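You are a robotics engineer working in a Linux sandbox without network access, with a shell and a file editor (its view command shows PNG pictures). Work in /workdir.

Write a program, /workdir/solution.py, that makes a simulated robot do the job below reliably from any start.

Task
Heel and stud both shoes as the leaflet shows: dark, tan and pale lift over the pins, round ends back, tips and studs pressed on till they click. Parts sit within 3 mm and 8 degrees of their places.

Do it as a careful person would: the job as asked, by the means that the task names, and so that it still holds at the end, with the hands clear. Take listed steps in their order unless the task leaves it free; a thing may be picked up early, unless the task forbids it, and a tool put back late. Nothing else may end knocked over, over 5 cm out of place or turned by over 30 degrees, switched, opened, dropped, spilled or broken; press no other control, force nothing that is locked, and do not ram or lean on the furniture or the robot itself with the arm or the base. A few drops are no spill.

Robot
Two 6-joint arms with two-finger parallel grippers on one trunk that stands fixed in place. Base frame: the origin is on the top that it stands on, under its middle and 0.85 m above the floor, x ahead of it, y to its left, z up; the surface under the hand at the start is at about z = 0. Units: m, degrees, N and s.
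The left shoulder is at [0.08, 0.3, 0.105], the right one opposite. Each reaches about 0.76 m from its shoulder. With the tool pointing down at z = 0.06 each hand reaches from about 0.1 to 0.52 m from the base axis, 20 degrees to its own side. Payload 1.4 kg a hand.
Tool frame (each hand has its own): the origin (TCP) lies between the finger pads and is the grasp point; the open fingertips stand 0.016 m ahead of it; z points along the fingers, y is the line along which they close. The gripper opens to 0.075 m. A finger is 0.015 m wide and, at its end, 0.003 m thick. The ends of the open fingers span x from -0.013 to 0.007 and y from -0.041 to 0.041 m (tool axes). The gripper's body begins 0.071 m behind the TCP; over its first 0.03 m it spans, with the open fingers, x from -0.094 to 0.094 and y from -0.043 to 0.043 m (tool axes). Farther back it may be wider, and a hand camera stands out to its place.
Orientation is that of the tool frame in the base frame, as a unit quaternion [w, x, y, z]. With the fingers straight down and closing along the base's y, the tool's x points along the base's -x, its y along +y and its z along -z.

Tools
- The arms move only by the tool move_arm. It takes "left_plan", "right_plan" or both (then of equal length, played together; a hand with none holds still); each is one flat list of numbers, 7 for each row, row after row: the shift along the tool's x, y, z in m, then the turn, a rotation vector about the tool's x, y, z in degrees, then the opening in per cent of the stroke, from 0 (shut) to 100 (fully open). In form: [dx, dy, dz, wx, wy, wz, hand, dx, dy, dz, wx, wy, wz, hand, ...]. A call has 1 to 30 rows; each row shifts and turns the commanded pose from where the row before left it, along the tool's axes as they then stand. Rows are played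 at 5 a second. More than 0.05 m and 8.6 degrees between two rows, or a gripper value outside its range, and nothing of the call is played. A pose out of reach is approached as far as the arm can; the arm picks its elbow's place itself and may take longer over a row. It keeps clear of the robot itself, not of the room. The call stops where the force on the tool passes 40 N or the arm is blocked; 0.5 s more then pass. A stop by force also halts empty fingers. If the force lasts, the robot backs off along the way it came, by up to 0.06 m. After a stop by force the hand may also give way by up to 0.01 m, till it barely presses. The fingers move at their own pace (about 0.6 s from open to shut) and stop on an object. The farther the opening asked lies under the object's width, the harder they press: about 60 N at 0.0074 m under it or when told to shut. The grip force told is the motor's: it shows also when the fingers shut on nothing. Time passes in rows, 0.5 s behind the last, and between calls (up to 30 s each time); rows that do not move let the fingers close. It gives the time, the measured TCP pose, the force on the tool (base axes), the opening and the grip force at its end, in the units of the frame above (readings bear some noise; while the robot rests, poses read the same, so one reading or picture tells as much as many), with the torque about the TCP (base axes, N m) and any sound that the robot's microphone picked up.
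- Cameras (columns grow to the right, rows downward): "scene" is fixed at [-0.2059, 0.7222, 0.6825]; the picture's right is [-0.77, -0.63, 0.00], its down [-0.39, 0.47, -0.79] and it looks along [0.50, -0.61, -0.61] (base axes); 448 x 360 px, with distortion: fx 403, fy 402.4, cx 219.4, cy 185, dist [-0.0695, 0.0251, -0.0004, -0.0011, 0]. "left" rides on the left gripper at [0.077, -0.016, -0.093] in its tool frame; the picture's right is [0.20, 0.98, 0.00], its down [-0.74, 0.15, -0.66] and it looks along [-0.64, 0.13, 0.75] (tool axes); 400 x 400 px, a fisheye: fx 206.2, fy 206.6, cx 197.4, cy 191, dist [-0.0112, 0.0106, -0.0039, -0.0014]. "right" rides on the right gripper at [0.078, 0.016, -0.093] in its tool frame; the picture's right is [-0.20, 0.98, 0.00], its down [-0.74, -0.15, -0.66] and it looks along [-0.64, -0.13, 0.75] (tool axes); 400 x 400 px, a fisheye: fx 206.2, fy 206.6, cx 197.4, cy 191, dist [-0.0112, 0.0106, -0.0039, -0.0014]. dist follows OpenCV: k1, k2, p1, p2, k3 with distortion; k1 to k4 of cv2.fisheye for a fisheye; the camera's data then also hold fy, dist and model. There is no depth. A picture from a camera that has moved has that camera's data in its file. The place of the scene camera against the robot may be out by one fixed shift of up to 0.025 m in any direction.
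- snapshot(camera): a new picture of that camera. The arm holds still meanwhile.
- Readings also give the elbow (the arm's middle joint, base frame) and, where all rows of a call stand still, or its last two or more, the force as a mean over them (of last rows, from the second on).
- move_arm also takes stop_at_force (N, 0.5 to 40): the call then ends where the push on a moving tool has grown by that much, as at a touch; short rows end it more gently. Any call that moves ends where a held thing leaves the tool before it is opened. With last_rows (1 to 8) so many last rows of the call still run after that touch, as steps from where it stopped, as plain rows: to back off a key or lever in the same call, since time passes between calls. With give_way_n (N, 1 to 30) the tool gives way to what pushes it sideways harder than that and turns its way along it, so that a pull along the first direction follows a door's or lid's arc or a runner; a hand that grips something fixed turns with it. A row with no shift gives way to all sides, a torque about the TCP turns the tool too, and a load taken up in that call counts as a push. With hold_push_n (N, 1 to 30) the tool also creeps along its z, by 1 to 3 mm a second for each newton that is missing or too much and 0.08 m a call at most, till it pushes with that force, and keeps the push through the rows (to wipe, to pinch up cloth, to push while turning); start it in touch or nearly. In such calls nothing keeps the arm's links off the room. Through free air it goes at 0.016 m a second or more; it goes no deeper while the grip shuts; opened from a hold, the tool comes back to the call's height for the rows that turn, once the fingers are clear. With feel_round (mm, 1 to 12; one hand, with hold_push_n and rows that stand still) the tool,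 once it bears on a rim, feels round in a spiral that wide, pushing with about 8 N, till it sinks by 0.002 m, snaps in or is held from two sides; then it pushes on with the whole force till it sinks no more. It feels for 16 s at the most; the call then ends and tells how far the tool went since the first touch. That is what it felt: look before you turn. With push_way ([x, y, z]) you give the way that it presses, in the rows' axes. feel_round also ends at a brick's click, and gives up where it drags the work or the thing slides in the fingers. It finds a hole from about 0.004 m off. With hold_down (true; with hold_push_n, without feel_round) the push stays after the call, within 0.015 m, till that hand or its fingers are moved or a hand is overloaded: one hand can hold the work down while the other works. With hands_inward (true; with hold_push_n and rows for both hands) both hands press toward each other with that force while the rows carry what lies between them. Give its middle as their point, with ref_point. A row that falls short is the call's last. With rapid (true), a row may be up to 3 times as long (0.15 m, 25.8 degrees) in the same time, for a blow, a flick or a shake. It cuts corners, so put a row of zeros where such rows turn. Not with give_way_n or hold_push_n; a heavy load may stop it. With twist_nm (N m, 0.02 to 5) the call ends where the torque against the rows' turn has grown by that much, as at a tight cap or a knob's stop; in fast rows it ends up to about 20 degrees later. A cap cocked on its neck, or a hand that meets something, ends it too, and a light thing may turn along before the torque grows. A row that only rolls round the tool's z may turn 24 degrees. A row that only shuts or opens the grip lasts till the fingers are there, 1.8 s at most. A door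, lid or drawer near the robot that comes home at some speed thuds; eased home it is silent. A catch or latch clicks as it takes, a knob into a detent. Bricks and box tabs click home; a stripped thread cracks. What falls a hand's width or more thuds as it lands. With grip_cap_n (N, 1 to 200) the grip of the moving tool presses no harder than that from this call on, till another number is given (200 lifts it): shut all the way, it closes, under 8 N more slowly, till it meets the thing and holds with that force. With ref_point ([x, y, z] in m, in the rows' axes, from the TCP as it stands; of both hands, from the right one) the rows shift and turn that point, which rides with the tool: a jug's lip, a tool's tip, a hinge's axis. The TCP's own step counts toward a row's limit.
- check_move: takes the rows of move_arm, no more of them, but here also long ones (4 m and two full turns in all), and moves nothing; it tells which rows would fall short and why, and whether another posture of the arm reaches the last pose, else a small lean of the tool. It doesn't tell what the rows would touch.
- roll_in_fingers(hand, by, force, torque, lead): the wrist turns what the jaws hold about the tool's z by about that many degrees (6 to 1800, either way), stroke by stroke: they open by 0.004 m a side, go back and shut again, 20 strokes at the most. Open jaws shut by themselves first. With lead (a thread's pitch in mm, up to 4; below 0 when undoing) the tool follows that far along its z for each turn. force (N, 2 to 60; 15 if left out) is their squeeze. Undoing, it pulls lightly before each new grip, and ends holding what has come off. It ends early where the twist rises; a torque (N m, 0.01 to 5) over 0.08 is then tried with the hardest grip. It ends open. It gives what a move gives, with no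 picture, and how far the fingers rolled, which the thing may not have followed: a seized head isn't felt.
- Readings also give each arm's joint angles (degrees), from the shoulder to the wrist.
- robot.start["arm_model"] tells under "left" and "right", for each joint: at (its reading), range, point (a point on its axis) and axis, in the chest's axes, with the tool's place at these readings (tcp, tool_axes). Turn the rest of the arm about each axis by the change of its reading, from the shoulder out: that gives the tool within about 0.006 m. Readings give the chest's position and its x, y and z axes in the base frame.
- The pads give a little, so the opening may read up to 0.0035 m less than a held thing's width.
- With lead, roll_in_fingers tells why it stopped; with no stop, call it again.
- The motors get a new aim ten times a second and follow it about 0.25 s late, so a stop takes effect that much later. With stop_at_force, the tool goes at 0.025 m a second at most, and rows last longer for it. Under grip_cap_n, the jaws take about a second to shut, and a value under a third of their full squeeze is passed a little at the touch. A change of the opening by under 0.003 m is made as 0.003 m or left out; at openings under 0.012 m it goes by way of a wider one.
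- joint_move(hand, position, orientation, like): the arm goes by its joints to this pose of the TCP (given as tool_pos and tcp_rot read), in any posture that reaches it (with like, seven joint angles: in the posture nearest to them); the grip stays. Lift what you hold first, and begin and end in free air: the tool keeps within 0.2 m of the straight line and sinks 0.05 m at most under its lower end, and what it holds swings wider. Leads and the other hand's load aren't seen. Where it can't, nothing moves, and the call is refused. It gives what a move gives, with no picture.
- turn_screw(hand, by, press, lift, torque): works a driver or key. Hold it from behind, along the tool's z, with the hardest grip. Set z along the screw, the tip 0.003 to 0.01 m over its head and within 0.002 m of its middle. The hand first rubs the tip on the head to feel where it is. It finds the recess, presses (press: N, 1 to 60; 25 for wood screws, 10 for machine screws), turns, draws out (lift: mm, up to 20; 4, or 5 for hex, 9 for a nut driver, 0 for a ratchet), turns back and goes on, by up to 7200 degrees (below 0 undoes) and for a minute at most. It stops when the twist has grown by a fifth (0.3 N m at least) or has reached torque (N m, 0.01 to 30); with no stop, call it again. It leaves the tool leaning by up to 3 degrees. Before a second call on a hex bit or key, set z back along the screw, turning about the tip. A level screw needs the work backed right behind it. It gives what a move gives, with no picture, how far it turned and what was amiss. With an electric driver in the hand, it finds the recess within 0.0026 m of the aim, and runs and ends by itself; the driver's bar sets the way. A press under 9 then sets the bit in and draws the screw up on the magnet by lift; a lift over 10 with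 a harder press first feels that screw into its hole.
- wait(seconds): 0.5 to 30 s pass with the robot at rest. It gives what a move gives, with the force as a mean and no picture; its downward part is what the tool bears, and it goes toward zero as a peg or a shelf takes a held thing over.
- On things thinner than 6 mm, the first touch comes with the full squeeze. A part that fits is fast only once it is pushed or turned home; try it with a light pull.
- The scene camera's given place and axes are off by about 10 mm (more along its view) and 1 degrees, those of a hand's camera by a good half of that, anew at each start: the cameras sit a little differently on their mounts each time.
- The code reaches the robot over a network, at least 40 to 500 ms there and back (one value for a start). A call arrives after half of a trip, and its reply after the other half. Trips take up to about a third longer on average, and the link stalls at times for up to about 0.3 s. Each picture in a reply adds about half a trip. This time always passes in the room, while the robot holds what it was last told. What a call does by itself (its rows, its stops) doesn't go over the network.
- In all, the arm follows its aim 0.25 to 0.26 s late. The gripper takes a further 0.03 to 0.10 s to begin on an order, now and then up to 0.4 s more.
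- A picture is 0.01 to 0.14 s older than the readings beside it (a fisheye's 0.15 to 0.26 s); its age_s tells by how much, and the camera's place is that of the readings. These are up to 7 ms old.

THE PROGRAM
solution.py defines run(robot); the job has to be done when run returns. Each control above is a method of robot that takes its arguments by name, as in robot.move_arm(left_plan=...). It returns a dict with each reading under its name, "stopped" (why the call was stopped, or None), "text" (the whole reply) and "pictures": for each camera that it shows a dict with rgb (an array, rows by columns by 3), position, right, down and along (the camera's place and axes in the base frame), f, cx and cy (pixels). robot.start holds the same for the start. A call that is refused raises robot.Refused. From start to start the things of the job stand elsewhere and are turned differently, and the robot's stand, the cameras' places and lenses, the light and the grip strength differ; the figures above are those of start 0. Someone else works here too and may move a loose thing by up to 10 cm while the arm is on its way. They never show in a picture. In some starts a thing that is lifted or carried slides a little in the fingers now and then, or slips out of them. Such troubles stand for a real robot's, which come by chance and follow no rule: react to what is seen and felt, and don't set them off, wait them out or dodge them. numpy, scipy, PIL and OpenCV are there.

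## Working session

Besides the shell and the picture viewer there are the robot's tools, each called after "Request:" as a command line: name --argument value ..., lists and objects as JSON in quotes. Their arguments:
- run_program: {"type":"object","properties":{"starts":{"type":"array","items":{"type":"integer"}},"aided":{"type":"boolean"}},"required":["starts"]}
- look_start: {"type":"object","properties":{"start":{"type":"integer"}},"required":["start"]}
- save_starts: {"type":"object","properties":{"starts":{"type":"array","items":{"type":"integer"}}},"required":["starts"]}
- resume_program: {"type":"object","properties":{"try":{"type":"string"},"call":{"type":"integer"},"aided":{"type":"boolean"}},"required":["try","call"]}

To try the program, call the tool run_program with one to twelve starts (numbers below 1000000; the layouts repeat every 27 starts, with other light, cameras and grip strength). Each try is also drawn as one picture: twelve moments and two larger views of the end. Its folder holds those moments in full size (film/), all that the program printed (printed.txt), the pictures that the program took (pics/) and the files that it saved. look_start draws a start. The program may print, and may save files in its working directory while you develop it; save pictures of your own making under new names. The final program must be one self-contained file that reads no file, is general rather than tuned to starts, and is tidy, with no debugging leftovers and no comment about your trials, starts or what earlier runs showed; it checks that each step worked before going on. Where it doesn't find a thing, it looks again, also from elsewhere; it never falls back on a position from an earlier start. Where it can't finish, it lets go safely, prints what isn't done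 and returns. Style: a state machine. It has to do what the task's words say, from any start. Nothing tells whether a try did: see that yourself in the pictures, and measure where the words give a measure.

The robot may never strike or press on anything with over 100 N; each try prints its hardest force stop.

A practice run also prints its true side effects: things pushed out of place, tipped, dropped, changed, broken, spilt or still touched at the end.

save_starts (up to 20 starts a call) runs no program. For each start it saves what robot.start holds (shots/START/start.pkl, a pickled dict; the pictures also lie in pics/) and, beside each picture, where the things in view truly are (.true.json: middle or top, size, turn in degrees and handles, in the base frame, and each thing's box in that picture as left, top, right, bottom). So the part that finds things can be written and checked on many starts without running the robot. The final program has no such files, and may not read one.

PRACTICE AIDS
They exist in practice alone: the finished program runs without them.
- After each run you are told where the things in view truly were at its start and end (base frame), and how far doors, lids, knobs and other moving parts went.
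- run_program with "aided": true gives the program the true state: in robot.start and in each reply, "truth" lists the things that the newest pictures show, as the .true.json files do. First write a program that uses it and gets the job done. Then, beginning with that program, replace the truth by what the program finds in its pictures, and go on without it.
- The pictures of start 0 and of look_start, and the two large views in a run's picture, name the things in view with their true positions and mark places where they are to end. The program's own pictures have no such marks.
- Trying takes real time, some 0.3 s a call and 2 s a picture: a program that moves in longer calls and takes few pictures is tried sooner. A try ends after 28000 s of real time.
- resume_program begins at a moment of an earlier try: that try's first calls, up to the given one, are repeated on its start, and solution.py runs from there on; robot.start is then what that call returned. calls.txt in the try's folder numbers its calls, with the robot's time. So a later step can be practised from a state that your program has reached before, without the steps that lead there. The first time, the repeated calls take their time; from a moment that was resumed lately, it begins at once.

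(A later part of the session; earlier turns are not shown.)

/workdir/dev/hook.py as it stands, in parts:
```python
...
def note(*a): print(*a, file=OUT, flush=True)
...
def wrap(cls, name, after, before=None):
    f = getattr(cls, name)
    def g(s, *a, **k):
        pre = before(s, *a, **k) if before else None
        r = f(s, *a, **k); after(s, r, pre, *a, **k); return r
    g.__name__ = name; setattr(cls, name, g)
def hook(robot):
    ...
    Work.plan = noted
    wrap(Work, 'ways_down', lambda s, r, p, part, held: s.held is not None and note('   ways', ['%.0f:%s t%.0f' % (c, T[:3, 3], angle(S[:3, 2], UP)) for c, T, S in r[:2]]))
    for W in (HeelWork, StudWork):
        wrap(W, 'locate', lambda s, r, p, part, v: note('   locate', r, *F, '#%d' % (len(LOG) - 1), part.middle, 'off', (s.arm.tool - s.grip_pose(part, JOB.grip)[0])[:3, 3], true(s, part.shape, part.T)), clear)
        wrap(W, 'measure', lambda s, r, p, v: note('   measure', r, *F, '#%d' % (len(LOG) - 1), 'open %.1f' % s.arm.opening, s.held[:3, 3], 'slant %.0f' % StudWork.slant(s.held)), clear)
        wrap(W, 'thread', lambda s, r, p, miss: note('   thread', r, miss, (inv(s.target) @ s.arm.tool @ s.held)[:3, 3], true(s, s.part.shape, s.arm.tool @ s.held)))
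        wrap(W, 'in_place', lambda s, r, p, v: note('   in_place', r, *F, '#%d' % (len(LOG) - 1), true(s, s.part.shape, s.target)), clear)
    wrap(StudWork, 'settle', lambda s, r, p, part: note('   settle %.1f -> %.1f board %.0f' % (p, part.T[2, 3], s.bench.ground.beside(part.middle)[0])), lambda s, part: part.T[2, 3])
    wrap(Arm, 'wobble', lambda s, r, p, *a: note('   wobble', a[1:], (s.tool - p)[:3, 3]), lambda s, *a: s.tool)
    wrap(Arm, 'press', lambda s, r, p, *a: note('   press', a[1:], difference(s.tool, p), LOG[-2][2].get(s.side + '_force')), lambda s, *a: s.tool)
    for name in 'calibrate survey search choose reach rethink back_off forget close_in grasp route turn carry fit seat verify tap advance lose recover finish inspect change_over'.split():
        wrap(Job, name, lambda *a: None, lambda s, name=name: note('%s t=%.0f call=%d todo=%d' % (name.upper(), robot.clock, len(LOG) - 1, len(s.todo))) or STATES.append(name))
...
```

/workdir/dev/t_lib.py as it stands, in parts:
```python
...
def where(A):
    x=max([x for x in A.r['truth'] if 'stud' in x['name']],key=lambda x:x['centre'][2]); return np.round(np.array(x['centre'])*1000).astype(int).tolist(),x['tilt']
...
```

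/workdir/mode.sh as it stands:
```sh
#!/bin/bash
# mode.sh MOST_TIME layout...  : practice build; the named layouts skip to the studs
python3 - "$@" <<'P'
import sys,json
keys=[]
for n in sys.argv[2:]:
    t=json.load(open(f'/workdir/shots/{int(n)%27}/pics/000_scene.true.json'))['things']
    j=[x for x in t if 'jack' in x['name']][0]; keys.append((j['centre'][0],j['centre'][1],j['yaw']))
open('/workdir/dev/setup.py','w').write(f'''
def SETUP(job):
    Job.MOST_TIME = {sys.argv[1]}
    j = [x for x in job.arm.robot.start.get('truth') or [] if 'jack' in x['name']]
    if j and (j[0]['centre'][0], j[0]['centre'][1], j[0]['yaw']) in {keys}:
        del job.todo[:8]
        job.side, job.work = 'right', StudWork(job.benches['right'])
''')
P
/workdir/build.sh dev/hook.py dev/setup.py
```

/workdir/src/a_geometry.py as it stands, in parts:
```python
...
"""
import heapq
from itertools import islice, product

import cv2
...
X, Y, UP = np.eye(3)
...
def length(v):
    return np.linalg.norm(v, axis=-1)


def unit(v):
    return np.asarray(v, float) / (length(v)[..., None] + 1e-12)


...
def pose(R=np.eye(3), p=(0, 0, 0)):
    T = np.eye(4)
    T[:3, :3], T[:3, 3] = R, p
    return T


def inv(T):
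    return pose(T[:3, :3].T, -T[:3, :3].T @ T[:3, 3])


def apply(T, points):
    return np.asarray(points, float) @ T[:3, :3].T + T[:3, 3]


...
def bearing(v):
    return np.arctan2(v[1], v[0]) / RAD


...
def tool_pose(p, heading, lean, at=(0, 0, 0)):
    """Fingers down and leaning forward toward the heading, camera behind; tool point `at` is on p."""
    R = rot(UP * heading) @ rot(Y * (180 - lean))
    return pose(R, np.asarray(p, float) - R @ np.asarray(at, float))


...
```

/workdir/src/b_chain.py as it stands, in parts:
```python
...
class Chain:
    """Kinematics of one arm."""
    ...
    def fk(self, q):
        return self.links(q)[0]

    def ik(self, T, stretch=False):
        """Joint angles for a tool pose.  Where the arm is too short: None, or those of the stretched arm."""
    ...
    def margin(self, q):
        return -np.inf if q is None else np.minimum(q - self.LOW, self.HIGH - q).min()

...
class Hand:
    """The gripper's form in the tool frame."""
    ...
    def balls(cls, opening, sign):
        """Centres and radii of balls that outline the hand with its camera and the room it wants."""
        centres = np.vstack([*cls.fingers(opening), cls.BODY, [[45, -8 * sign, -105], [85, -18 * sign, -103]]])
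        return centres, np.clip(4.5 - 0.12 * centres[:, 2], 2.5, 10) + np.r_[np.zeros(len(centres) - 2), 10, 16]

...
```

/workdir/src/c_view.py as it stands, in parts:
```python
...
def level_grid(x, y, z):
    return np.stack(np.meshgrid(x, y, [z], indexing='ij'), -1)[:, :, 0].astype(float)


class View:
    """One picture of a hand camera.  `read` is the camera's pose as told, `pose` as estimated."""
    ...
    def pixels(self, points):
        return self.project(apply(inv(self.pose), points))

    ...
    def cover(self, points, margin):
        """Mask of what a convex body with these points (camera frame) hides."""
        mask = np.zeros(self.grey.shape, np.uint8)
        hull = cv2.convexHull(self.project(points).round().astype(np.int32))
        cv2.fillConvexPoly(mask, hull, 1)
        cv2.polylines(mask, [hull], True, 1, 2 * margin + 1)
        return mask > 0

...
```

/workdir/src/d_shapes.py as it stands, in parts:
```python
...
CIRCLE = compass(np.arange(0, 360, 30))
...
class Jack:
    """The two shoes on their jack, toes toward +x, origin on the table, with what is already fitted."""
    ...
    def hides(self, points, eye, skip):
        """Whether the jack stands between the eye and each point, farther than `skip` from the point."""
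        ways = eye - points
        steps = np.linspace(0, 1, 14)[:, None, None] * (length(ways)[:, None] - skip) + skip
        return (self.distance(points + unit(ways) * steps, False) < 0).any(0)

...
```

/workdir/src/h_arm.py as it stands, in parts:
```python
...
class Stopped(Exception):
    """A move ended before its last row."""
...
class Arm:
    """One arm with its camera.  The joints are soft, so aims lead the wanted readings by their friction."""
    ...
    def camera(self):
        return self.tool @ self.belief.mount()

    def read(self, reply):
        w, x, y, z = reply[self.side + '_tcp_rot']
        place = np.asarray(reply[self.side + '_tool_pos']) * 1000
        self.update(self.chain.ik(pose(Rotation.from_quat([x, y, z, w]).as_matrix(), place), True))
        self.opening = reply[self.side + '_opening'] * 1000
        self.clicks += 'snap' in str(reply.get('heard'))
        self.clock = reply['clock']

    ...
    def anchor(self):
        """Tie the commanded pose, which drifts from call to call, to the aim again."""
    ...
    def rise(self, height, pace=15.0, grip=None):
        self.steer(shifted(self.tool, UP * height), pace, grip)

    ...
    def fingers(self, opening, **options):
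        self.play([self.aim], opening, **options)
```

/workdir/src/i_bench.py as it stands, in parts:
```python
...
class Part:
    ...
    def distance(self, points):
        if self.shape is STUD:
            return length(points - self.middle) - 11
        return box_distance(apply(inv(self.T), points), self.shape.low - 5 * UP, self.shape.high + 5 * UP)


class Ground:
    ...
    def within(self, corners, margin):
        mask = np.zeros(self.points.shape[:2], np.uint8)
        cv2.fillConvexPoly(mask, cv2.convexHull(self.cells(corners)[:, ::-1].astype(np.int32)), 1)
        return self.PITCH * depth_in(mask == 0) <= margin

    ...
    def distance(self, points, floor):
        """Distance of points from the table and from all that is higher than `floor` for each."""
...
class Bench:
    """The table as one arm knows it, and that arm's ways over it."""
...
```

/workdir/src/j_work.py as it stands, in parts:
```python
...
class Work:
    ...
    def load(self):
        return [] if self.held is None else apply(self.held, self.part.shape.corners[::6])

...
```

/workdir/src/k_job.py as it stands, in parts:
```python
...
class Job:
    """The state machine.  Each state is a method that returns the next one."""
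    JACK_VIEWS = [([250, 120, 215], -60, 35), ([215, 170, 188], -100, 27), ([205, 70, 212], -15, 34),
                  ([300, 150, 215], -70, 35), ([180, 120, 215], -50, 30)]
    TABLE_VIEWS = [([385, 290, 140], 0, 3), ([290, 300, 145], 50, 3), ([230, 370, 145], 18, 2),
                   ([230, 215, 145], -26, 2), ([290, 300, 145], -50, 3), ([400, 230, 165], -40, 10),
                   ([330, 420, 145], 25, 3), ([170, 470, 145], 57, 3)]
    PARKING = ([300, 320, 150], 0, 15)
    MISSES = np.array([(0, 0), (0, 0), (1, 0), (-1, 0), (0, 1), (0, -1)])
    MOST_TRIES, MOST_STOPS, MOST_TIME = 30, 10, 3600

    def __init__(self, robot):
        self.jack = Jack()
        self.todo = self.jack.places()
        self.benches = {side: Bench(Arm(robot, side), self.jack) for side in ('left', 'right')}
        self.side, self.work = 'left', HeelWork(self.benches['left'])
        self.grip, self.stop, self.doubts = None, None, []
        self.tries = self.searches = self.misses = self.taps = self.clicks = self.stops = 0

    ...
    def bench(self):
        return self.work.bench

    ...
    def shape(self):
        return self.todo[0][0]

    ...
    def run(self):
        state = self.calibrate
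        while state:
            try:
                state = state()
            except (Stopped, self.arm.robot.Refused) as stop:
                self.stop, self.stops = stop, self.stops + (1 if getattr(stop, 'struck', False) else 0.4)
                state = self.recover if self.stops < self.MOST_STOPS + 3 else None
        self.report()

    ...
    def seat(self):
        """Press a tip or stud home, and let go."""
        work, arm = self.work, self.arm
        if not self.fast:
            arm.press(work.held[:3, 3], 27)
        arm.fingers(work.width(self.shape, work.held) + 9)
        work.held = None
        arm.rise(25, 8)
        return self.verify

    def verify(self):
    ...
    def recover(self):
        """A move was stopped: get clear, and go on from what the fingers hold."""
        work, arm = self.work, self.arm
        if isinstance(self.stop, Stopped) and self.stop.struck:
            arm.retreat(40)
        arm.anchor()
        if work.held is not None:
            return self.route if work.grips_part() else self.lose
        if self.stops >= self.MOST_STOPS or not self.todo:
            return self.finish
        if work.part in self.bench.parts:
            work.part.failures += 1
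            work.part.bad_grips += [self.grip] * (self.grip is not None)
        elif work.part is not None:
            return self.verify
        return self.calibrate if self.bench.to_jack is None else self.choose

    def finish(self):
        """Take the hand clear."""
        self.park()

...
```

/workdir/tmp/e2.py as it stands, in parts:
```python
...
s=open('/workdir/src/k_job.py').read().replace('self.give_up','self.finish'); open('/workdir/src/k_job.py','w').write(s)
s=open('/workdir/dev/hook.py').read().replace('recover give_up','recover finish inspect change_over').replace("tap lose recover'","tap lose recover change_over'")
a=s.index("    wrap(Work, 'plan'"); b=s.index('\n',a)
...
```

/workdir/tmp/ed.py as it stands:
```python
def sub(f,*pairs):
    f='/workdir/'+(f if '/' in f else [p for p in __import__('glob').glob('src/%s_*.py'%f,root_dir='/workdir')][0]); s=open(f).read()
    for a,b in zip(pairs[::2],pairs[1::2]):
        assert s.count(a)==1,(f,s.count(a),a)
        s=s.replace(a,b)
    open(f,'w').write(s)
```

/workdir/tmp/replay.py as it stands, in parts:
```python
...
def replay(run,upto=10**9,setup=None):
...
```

View /workdir/tmp/a.png

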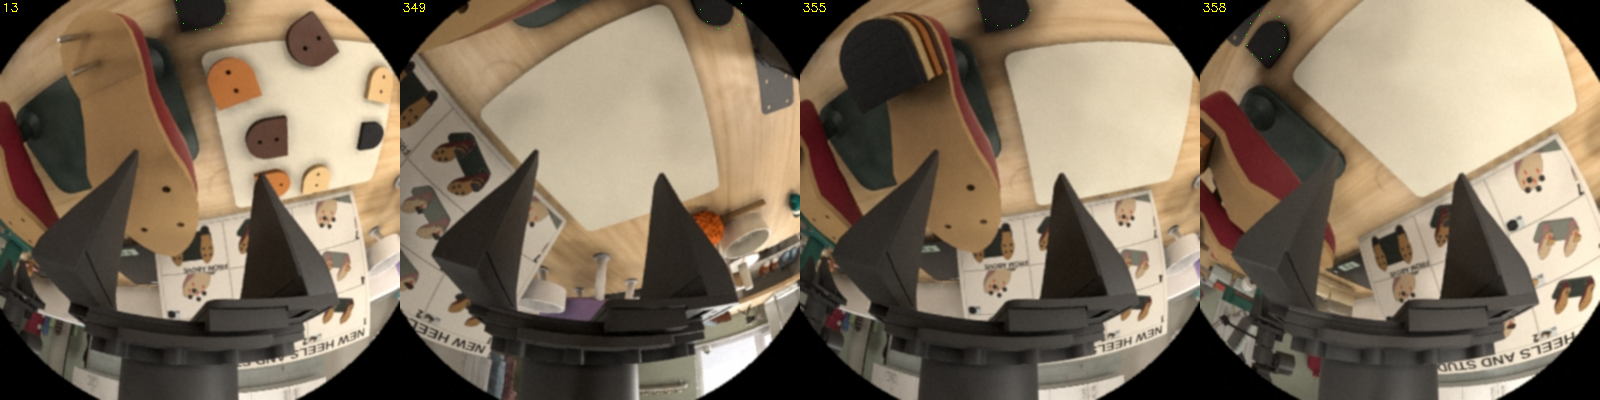

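```bash
cd /workdir && cat > tmp/cover.py <<'P'
exec(open('/workdir/tmp/replay.py').read())
import itertools
st=pickle.load(open('/workdir/shots/0/start.pkl','rb'))
ch=Chain('left')
class RB: start=st
arm=Arm(RB,'left'); jack=Jack(); b=Bench(arm,jack); b.to_jack=inv(pose(p=[255,45,0]))
G=level_grid(np.arange(60,561,20),np.arange(160,621,20),10)
v0=View(st['pictures']['left'])
for f in Hand.fingers(75): v0.free&=~v0.cover(apply(inv(ch.camera),f),2)
def cov(p,h,l,r=30):
    T=tool_pose(p,h,l); v0.pose=T@ch.camera
    pts=G[...,None,:]+r*CIRCLE
    s=v0.within(v0.pixels(pts),v0.free).mean(-1)>0.9
    eye=v0.pose[:3,3]
    s&=(unit(eye-G)[...,2]>0.6)&(length(eye-G)<330)
    s&=~jack.hides(apply(b.to_jack,G.reshape(-1,3)),apply(b.to_jack,eye),20).reshape(s.shape)
    return s
def room(p,h,l):
    q=ch.ik(tool_pose(p,h,l))
    if q is None: return -99,-99
    c,r=Hand.balls(75,1); T=ch.fk(q)
    spans=length((apply(T,[[-44,0,-80],ch.camera[:3,3]])-ch.base)[:,:2])
    return ch.margin(q),min((b.distance(apply(T,c))-r).min(),((spans-[143,90])/2).min())
def show(n):
    print('y\\x '+' '.join('%d'%(x//100) if x%100==0 else ' ' for x in G[:,0,0].astype(int)))
    for j in range(G.shape[1]): print('%3d '%G[0,j,1]+' '.join('#' if b.distance(G[i,j][None])[0]<20 else '.' if n[i,j]==0 else str(n[i,j]) for i in range(G.shape[0])))
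if __name__=='__main__':
    for v in Job.TABLE_VIEWS: print(v,np.round(room(*v)))
    show(sum(cov(*v).astype(int) for v in Job.TABLE_VIEWS[:4]))
    show(sum(cov(*v).astype(int) for v in Job.TABLE_VIEWS))
P
python3 tmp/cover.py
```

```text
([385, 290, 140], 0, 3) [ 9. 66.]
([290, 300, 145], 50, 3) [10. 56.]
([230, 370, 145], 18, 2) [9. 6.]
([230, 215, 145], -26, 2) [ 9. 10.]
([290, 300, 145], -50, 3) [10. 42.]
([400, 230, 165], -40, 10) [ 8. 31.]
([330, 420, 145], 25, 3) [ 9. 62.]
([170, 470, 145], 57, 3) [10. 16.]
y\x     1         2         3         4         5      
160 . . . 1 # # # # # # # # # 1 1 1 1 2 2 2 2 2 . . . .
180 # # # . # # # # # # # # # 4 4 3 3 2 2 2 2 1 . . . .
200 # # # # 1 1 1 1 2 2 2 2 3 4 4 4 3 2 2 2 1 1 . . . .
220 # # # # 1 1 1 2 2 2 3 3 3 4 4 4 2 2 2 2 1 1 . . . .
240 # # # # . 1 1 2 3 3 3 3 3 4 3 3 3 2 2 2 1 1 . . . .
260 # # # # . 2 2 3 3 3 3 3 3 3 3 3 3 2 2 2 2 2 1 1 1 .
280 # # # # 1 2 3 3 3 3 3 3 4 4 3 3 2 2 2 2 2 2 1 1 1 .
300 # # # # 1 2 3 3 3 3 3 3 4 3 2 2 2 1 1 1 2 1 1 1 1 .
320 # # # # 1 3 3 3 3 3 3 3 4 3 3 3 1 1 1 1 1 1 1 1 1 .
340 # # # # 2 3 3 3 3 3 3 4 4 3 3 3 1 1 1 1 1 1 1 1 1 .
360 # # # # 2 2 3 3 3 3 3 4 4 3 3 2 1 1 1 1 . . . . . .
380 # # # # 2 2 3 3 3 3 3 4 4 4 4 2 2 1 1 1 . . . . . .
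400 # # # # 2 2 2 3 3 3 2 4 4 4 3 3 3 2 1 . . . . . . .
420 # # # 2 2 2 2 2 3 3 2 3 3 3 3 3 3 1 1 1 . . . . . .
440 . . 1 1 2 2 2 2 2 2 2 2 2 3 3 3 1 1 1 1 1 . . . . .
460 . 1 1 1 1 1 1 2 2 1 1 1 2 2 2 2 1 1 1 1 1 . . . . .
480 . 1 1 1 1 1 1 1 1 1 . . 1 1 2 1 1 1 1 . . . . . . .
500 . 1 1 1 1 1 1 1 1 1 . . 1 1 1 1 1 1 . . . . . . . .
520 . 1 1 1 1 1 1 1 1 1 . . 1 . . . . . . . . . . . . .
540 . 1 1 1 1 1 1 1 1 1 . . . . . . . . . . . . . . . .
560 . . 1 1 1 1 1 1 1 . . . . . . . . . . . . . . . . .
580 . . . . . . . . . . . . . . . . . . . . . . . . . .
600 . . . . . . . . . . . . . . . . . . . . . . . . . .
620 . . . . . . . . . . . . . . . . . . . . . . . . . .
y\x     1         2         3         4         5      
160 . . . 2 # # # # # # # # # 2 2 2 2 3 3 3 3 3 1 . . .
180 # # # 1 # # # # # # # # # 5 5 5 5 3 3 3 3 2 1 1 . .
200 # # # # 2 2 2 2 3 3 3 2 4 5 6 6 5 4 3 3 2 2 1 1 . .
220 # # # # 2 2 2 3 3 3 4 4 4 6 6 6 4 5 5 4 2 2 1 1 1 .
240 # # # # 1 2 2 3 4 4 4 4 4 5 5 6 6 5 5 4 3 2 1 1 1 .
260 # # # # 1 3 3 4 4 4 4 4 4 4 6 6 6 5 4 4 4 3 2 2 2 .
280 # # # # 1 3 4 4 4 4 4 4 5 6 5 6 5 4 4 4 4 4 2 2 2 .
300 # # # # 1 2 4 4 4 4 4 4 6 5 4 5 5 3 3 3 4 3 2 2 2 .
320 # # # # 1 3 3 4 4 4 4 4 6 5 5 5 4 4 3 3 3 3 2 2 2 .
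340 # # # # 2 3 3 3 4 5 5 7 7 6 6 6 4 4 4 4 4 3 3 2 2 .
360 # # # # 2 2 3 4 4 5 5 7 7 6 6 5 4 4 4 3 2 1 1 1 . .
380 # # # # 2 3 4 4 4 5 6 7 7 7 7 5 4 4 4 3 2 1 1 1 . .
400 # # # # 3 3 3 4 4 5 5 7 7 7 6 6 6 4 4 2 2 1 1 . . .
420 # # # 3 3 3 3 3 5 5 4 6 6 6 6 6 5 3 2 2 1 1 1 . . .
440 1 1 2 2 3 3 3 4 4 4 4 5 5 6 6 6 3 3 3 3 1 1 . . . .
460 1 2 2 2 2 2 2 4 4 3 3 3 5 5 5 5 3 3 3 3 2 1 . . . .
480 1 2 2 2 2 2 3 3 3 3 2 1 2 3 5 4 3 3 3 1 1 . . . . .
500 1 2 2 2 2 2 3 3 3 3 1 1 2 2 2 2 3 3 1 1 1 . . . . .
520 1 2 2 2 2 2 3 3 3 3 1 1 2 1 1 . . 1 1 1 . . . . . .
540 1 2 2 2 2 2 3 3 3 3 1 1 1 1 1 . . . . . . . . . . .
560 1 1 2 2 2 3 3 3 3 2 2 1 1 1 . . . . . . . . . . . .
580 1 1 1 . . 1 2 2 2 2 2 2 1 1 . . . . . . . . . . . .
600 1 1 . . . . 1 2 2 2 2 1 1 1 . . . . . . . . . . . .
620 1 1 . . . . . 1 1 . . . . . . . . . . . . . . . . .
```

```bash
cd /workdir && cat > tmp/cover2.py <<'P'
__name__='x'
exec(open('/workdir/tmp/cover.py').read())
X_,Y_=G[...,0],G[...,1]
free=(b.distance(G.reshape(-1,3)).reshape(X_.shape)>15)&(length(G[...,:2]-[60,300])<470)
base=[Job.TABLE_VIEWS[k] for k in range(4)]
c=[]
for x,y,z,dh,l in itertools.product(range(150,441,30),range(200,521,30),(120,145,170),range(-100,101,25),(-12,-5,3,12)):
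    h=round(bearing([x-60,y-300])+dh); m,r=room([x,y,z],h,l)
    if m>7 and r>12: c.append((([x,y,z],h,l),cov([x,y,z],h,l,28)&free))
print(len(c))
pickle.dump((c,free),open('/workdir/tmp/cov.pkl','wb'))
n=sum(cov(*v).astype(int) for v in base)
w=np.where(X_<200,3,1)*np.where((Y_<520)&(X_<480),1,0.3)
for k in range(5):
    best=max(c,key=lambda e:(e[1]*w*0.25**n).sum()); n=n+best[1]; print(best[0],np.round(room(*best[0])),((n==0)&free).sum())
    if k==1: show(n)
P
time python3 tmp/cover2.py
```

```text
3640
([270, 470, 120], 64, -5) [ 9. 64.] 71
([180, 440, 120], -1, -12) [ 7. 25.] 51
y\x     1         2         3         4         5      
160 . . . 1 # # # # # # # # # 1 1 1 1 2 2 2 2 2 . . . .
180 # # # . # # # # # # # # # 4 4 3 3 2 2 2 2 1 . . . .
200 # # # # 1 2 2 2 3 2 2 2 3 4 4 4 3 2 2 2 1 1 . . . .
220 # # # # 2 2 2 3 3 3 4 3 3 4 4 4 2 2 2 2 1 1 . . . .
240 # # # # 1 2 2 3 4 4 4 4 3 4 3 3 3 2 2 2 1 1 . . . .
260 # # # # 1 3 3 4 4 4 4 4 3 3 3 3 3 2 2 2 2 2 1 1 1 .
280 # # # # 2 3 4 4 4 4 4 3 4 4 3 3 2 2 2 2 2 2 1 1 1 .
300 # # # # 2 3 4 4 4 4 3 3 4 3 2 2 2 1 1 1 2 1 1 1 1 .
320 # # # # 2 4 4 4 4 3 3 3 4 3 3 3 1 1 1 1 1 1 1 1 1 .
340 # # # # 3 4 4 4 3 3 3 4 4 4 4 4 2 2 1 1 1 1 1 1 1 .
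360 # # # # 3 3 4 3 3 3 3 5 5 4 4 3 2 2 2 2 1 . . . . .
380 # # # # 3 4 5 4 4 4 4 5 5 5 5 3 3 2 2 2 1 1 1 . . .
400 # # # # 4 4 4 4 4 4 3 5 5 5 4 4 4 3 2 1 1 1 1 . . .
420 # # # 4 4 4 4 4 5 5 4 5 5 5 4 4 4 2 2 2 1 1 1 . . .
440 2 2 3 3 4 4 4 4 4 4 4 4 4 4 4 4 2 2 2 2 2 1 1 . . .
460 2 3 3 3 3 3 3 4 4 3 3 3 4 3 3 3 2 2 2 2 2 1 1 . . .
480 2 3 3 3 3 3 3 3 3 3 2 2 3 2 2 1 1 1 2 1 1 1 . . . .
500 2 3 3 3 3 3 3 2 2 2 1 1 2 1 1 1 1 1 . . 1 1 . . . .
520 2 3 3 3 3 3 3 2 2 2 1 1 2 1 . . . . . . . . . . . .
540 2 3 3 3 3 3 3 1 1 1 1 1 1 1 . . . . . . . . . . . .
560 2 2 3 3 3 3 2 2 1 . 1 1 1 1 1 . . . . . . . . . . .
580 1 2 2 2 2 2 1 1 . . . 1 1 1 1 . . . . . . . . . . .
600 1 1 2 2 2 1 1 1 1 . . 1 1 1 1 1 . . . . . . . . . .
620 1 1 1 1 2 1 1 1 1 1 . 1 1 1 1 1 1 . . . . . . . . .
([390, 440, 145], 23, 12) [16. 87.] 14
([270, 260, 120], -86, 3) [14. 31.] 10
([210, 500, 145], 78, 12) [18. 44.] 6
real	0m16.630s
user	0m16.782s
sys	0m0.056s
```

```bash
cd /workdir && cat > tmp/cover3.py <<'P'
__name__='x'
exec(open('/workdir/tmp/cover.py').read())
G=level_grid(np.arange(105,176,10),np.arange(180,441,20),10)
out=[]
for x,y,z,dh,l in itertools.product(range(160,281,20),range(200,461,20),(120,140),range(-90,91,15),(-12,-6,0)):
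    h=round(bearing([x-60,y-300])+dh); m,r=room([x,y,z],h,l)
    if m>6 and r>10:
        s=cov([x,y,z],h,l,28); out.append((s[:,:7].sum(),s[:,6:].sum(),([x,y,z],h,l),round(m),round(r),s))
for k in (0,1):
    for o in sorted(out,key=lambda o:-o[k])[:5]: print(o[:5])
    print(o[5].astype(int))
P
time python3 tmp/cover3.py
```

```text
(np.int64(56), np.int64(62), ([180, 240, 120], 18, -6), 7, 12)
(np.int64(56), np.int64(64), ([180, 240, 120], 18, 0), 9, 11)
(np.int64(56), np.int64(39), ([180, 240, 120], 33, -6), 7, 12)
(np.int64(56), np.int64(62), ([180, 400, 120], -20, -12), 7, 16)
(np.int64(56), np.int64(63), ([180, 400, 120], -20, -6), 8, 15)
[[1 1 1 1 1 1 1 1 1 1 1 1 1 1]
 [1 1 1 1 1 1 1 1 1 1 1 1 1 1]
 [1 1 1 1 1 1 1 1 1 1 1 1 1 1]
 [1 1 1 1 1 1 1 1 1 1 1 1 1 1]
 [1 1 1 1 1 1 1 1 1 1 1 1 1 1]
 [1 1 1 1 1 1 1 1 1 1 1 1 1 1]
 [1 1 1 1 1 1 1 1 1 1 1 1 1 1]
 [1 1 1 1 1 1 1 0 1 1 1 1 1 1]]
(np.int64(20), np.int64(64), ([160, 400, 120], 105, -6), 7, 15)
(np.int64(13), np.int64(64), ([160, 400, 120], 105, 0), 9, 12)
(np.int64(52), np.int64(64), ([160, 420, 120], -10, 0), 10, 15)
(np.int64(26), np.int64(64), ([160, 420, 120], 110, -12), 7, 25)
(np.int64(16), np.int64(64), ([160, 420, 120], 110, -6), 8, 22)
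[[0 0 0 0 1 1 1 1 1 1 1 1 1 1]
 [0 0 0 0 1 1 1 1 1 1 1 1 1 1]
 [0 0 0 0 1 1 1 1 1 1 1 1 1 1]
 [0 0 0 0 0 1 1 1 1 1 1 1 1 1]
 [0 0 0 0 0 1 1 1 1 1 1 1 1 1]
 [0 0 0 0 0 0 1 1 1 1 1 1 1 1]
 [0 0 0 0 0 0 1 1 1 1 1 1 1 1]
 [0 0 0 0 0 0 1 1 1 1 1 1 1 1]]
real	0m5.084s
user	0m5.221s
sys	0m0.080s
```

```bash
cd /workdir/tmp && cat > e3.py <<'P'
exec(open('ed.py').read())
sub('k','''([230, 215, 145], -26, 2), ([290, 300, 145], -50, 3), ([400, 230, 165], -40, 10),
                   ([330, 420, 145], 25, 3), ([170, 470, 145], 57, 3)]''','''([230, 215, 145], -26, 2), ([190, 410, 125], -20, -3), ([190, 240, 125], 18, -1),
                   ([270, 260, 125], -86, 3), ([400, 230, 165], -40, 10), ([390, 440, 145], 23, 12),
                   ([270, 470, 130], 64, -1), ([170, 470, 145], 57, 3)]''',
'''                self.stop, self.stops = stop, self.stops + (1 if getattr(stop, 'struck', False) else 0.4)
                state = self.recover if self.stops < self.MOST_STOPS + 3 else None
''','''                self.struck = isinstance(stop, Stopped) and stop.struck
                self.stops += 1 if self.struck else 0.4
                state = self.recover if self.stops < self.MOST_STOPS + 3 else self.let_go
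''',
'''self.grip, self.stop, self.doubts = None, None, []''','''self.grip, self.struck, self.doubts = None, False, []''',
'''        if isinstance(self.stop, Stopped) and self.stop.struck:
''','''        if self.struck:
''',
'''        work.held = None
        arm.rise(25, 8)
''','''        work.held = None
        arm.rise(25, 8)
        arm.anchor()
''',
'''    def finish(self):
''','''    def let_go(self):
        """Too many moves have failed: set a held part down on what is under it, and end."""
        work, arm = self.work, self.arm
        if work.held is not None:
            T, opening = arm.tool @ work.held, work.opening(self.shape, work.held)
            under = T[:3, 3] - np.outer(np.arange(T[2, 3] - 12), UP)
            room = np.r_[self.bench.distance(under) < 5, True].argmax()
            work.held = None
            with suppress(Stopped):
                arm.rise(-room, 8)
            arm.fingers(opening)
            arm.rise(40)

    def finish(self):
''')
sub('a','import heapq\n','import heapq\nfrom contextlib import suppress\n')
P
cat ed.py; python3 e3.py; cd ..; sed -i "s/finish inspect change_over'.split():/finish inspect change_over let_go'.split():/" dev/hook.py
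python3 - <<'P'
s=open('/workdir/dev/hook.py').read()
s=s.replace("    wrap(Arm, 'wobble'","    Stopped.__init__ = lambda s, why: note('   RAISE', why)\n    wrap(Arm, 'wobble'")
open('/workdir/dev/hook.py','w').write(s)
P
./mode.sh 2600; python3 tmp/dry.py 0 | cut -c1-100; python3 tmp/cover.py | head -11; cat tmp/t_plan.py
```

```text
def sub(f,*pairs):
    f='/workdir/'+(f if '/' in f else [p for p in __import__('glob').glob('src/%s_*.py'%f,root_dir='/workdir')][0]); s=open(f).read()
    for a,b in zip(pairs[::2],pairs[1::2]):
        assert s.count(a)==1,(f,s.count(a),a)
        s=s.replace(a,b)
    open(f,'w').write(s)
Not done: dark lift on the left shoe, dark lift on the right shoe, tan lift on the left shoe, tan li
real 1 robot 23 cpu 2 {}
([385, 290, 140], 0, 3) [ 9. 66.]
([290, 300, 145], 50, 3) [10. 56.]
([230, 370, 145], 18, 2) [9. 6.]
([230, 215, 145], -26, 2) [ 9. 10.]
([190, 410, 125], -20, -3) [ 9. 21.]
([190, 240, 125], 18, -1) [ 8. 13.]
([270, 260, 125], -86, 3) [12. 36.]
([400, 230, 165], -40, 10) [ 8. 31.]
([390, 440, 145], 23, 12) [16. 87.]
([270, 470, 130], 64, -1) [10. 62.]
([170, 470, 145], 57, 3) [10. 16.]
# t_plan.py run:call ... : plans of the present source for the parts listed at that moment
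import sys
args=sys.argv[1:]
exec(open('/workdir/tmp/replay.py').read())
for a in args:
    run,n,*word=a.split(':'); job=replay(run,int(n)); b=renew(job.work.bench); w=(StudWork if job.shape.name=='stud' else HeelWork)(b); w.prepare(job.todo[0][1]); print(a,[p.shape.name[:2]+str(p.middle[:2].round().astype(int)) for p in b.parts])
    for p in b.parts:
        if p.shape.name==job.shape.name and p.plain:
            t=time.time(); P=list(islice(w.plan(p),8)); print(' ',p.middle.round(),['%.0f:%.0f/%.0f'%(c,*g) for c,g in P],'%.1fs'%(time.time()-t))
            if P and P[0][0]>100:
                T,h=w.grip_pose(p,P[0][1]); why(b,T,w.opening(p.shape,h),p,w.bottom(p.shape,p.T)+6); why(b,shifted(T,50*UP),w.opening(p.shape,h),p)
```

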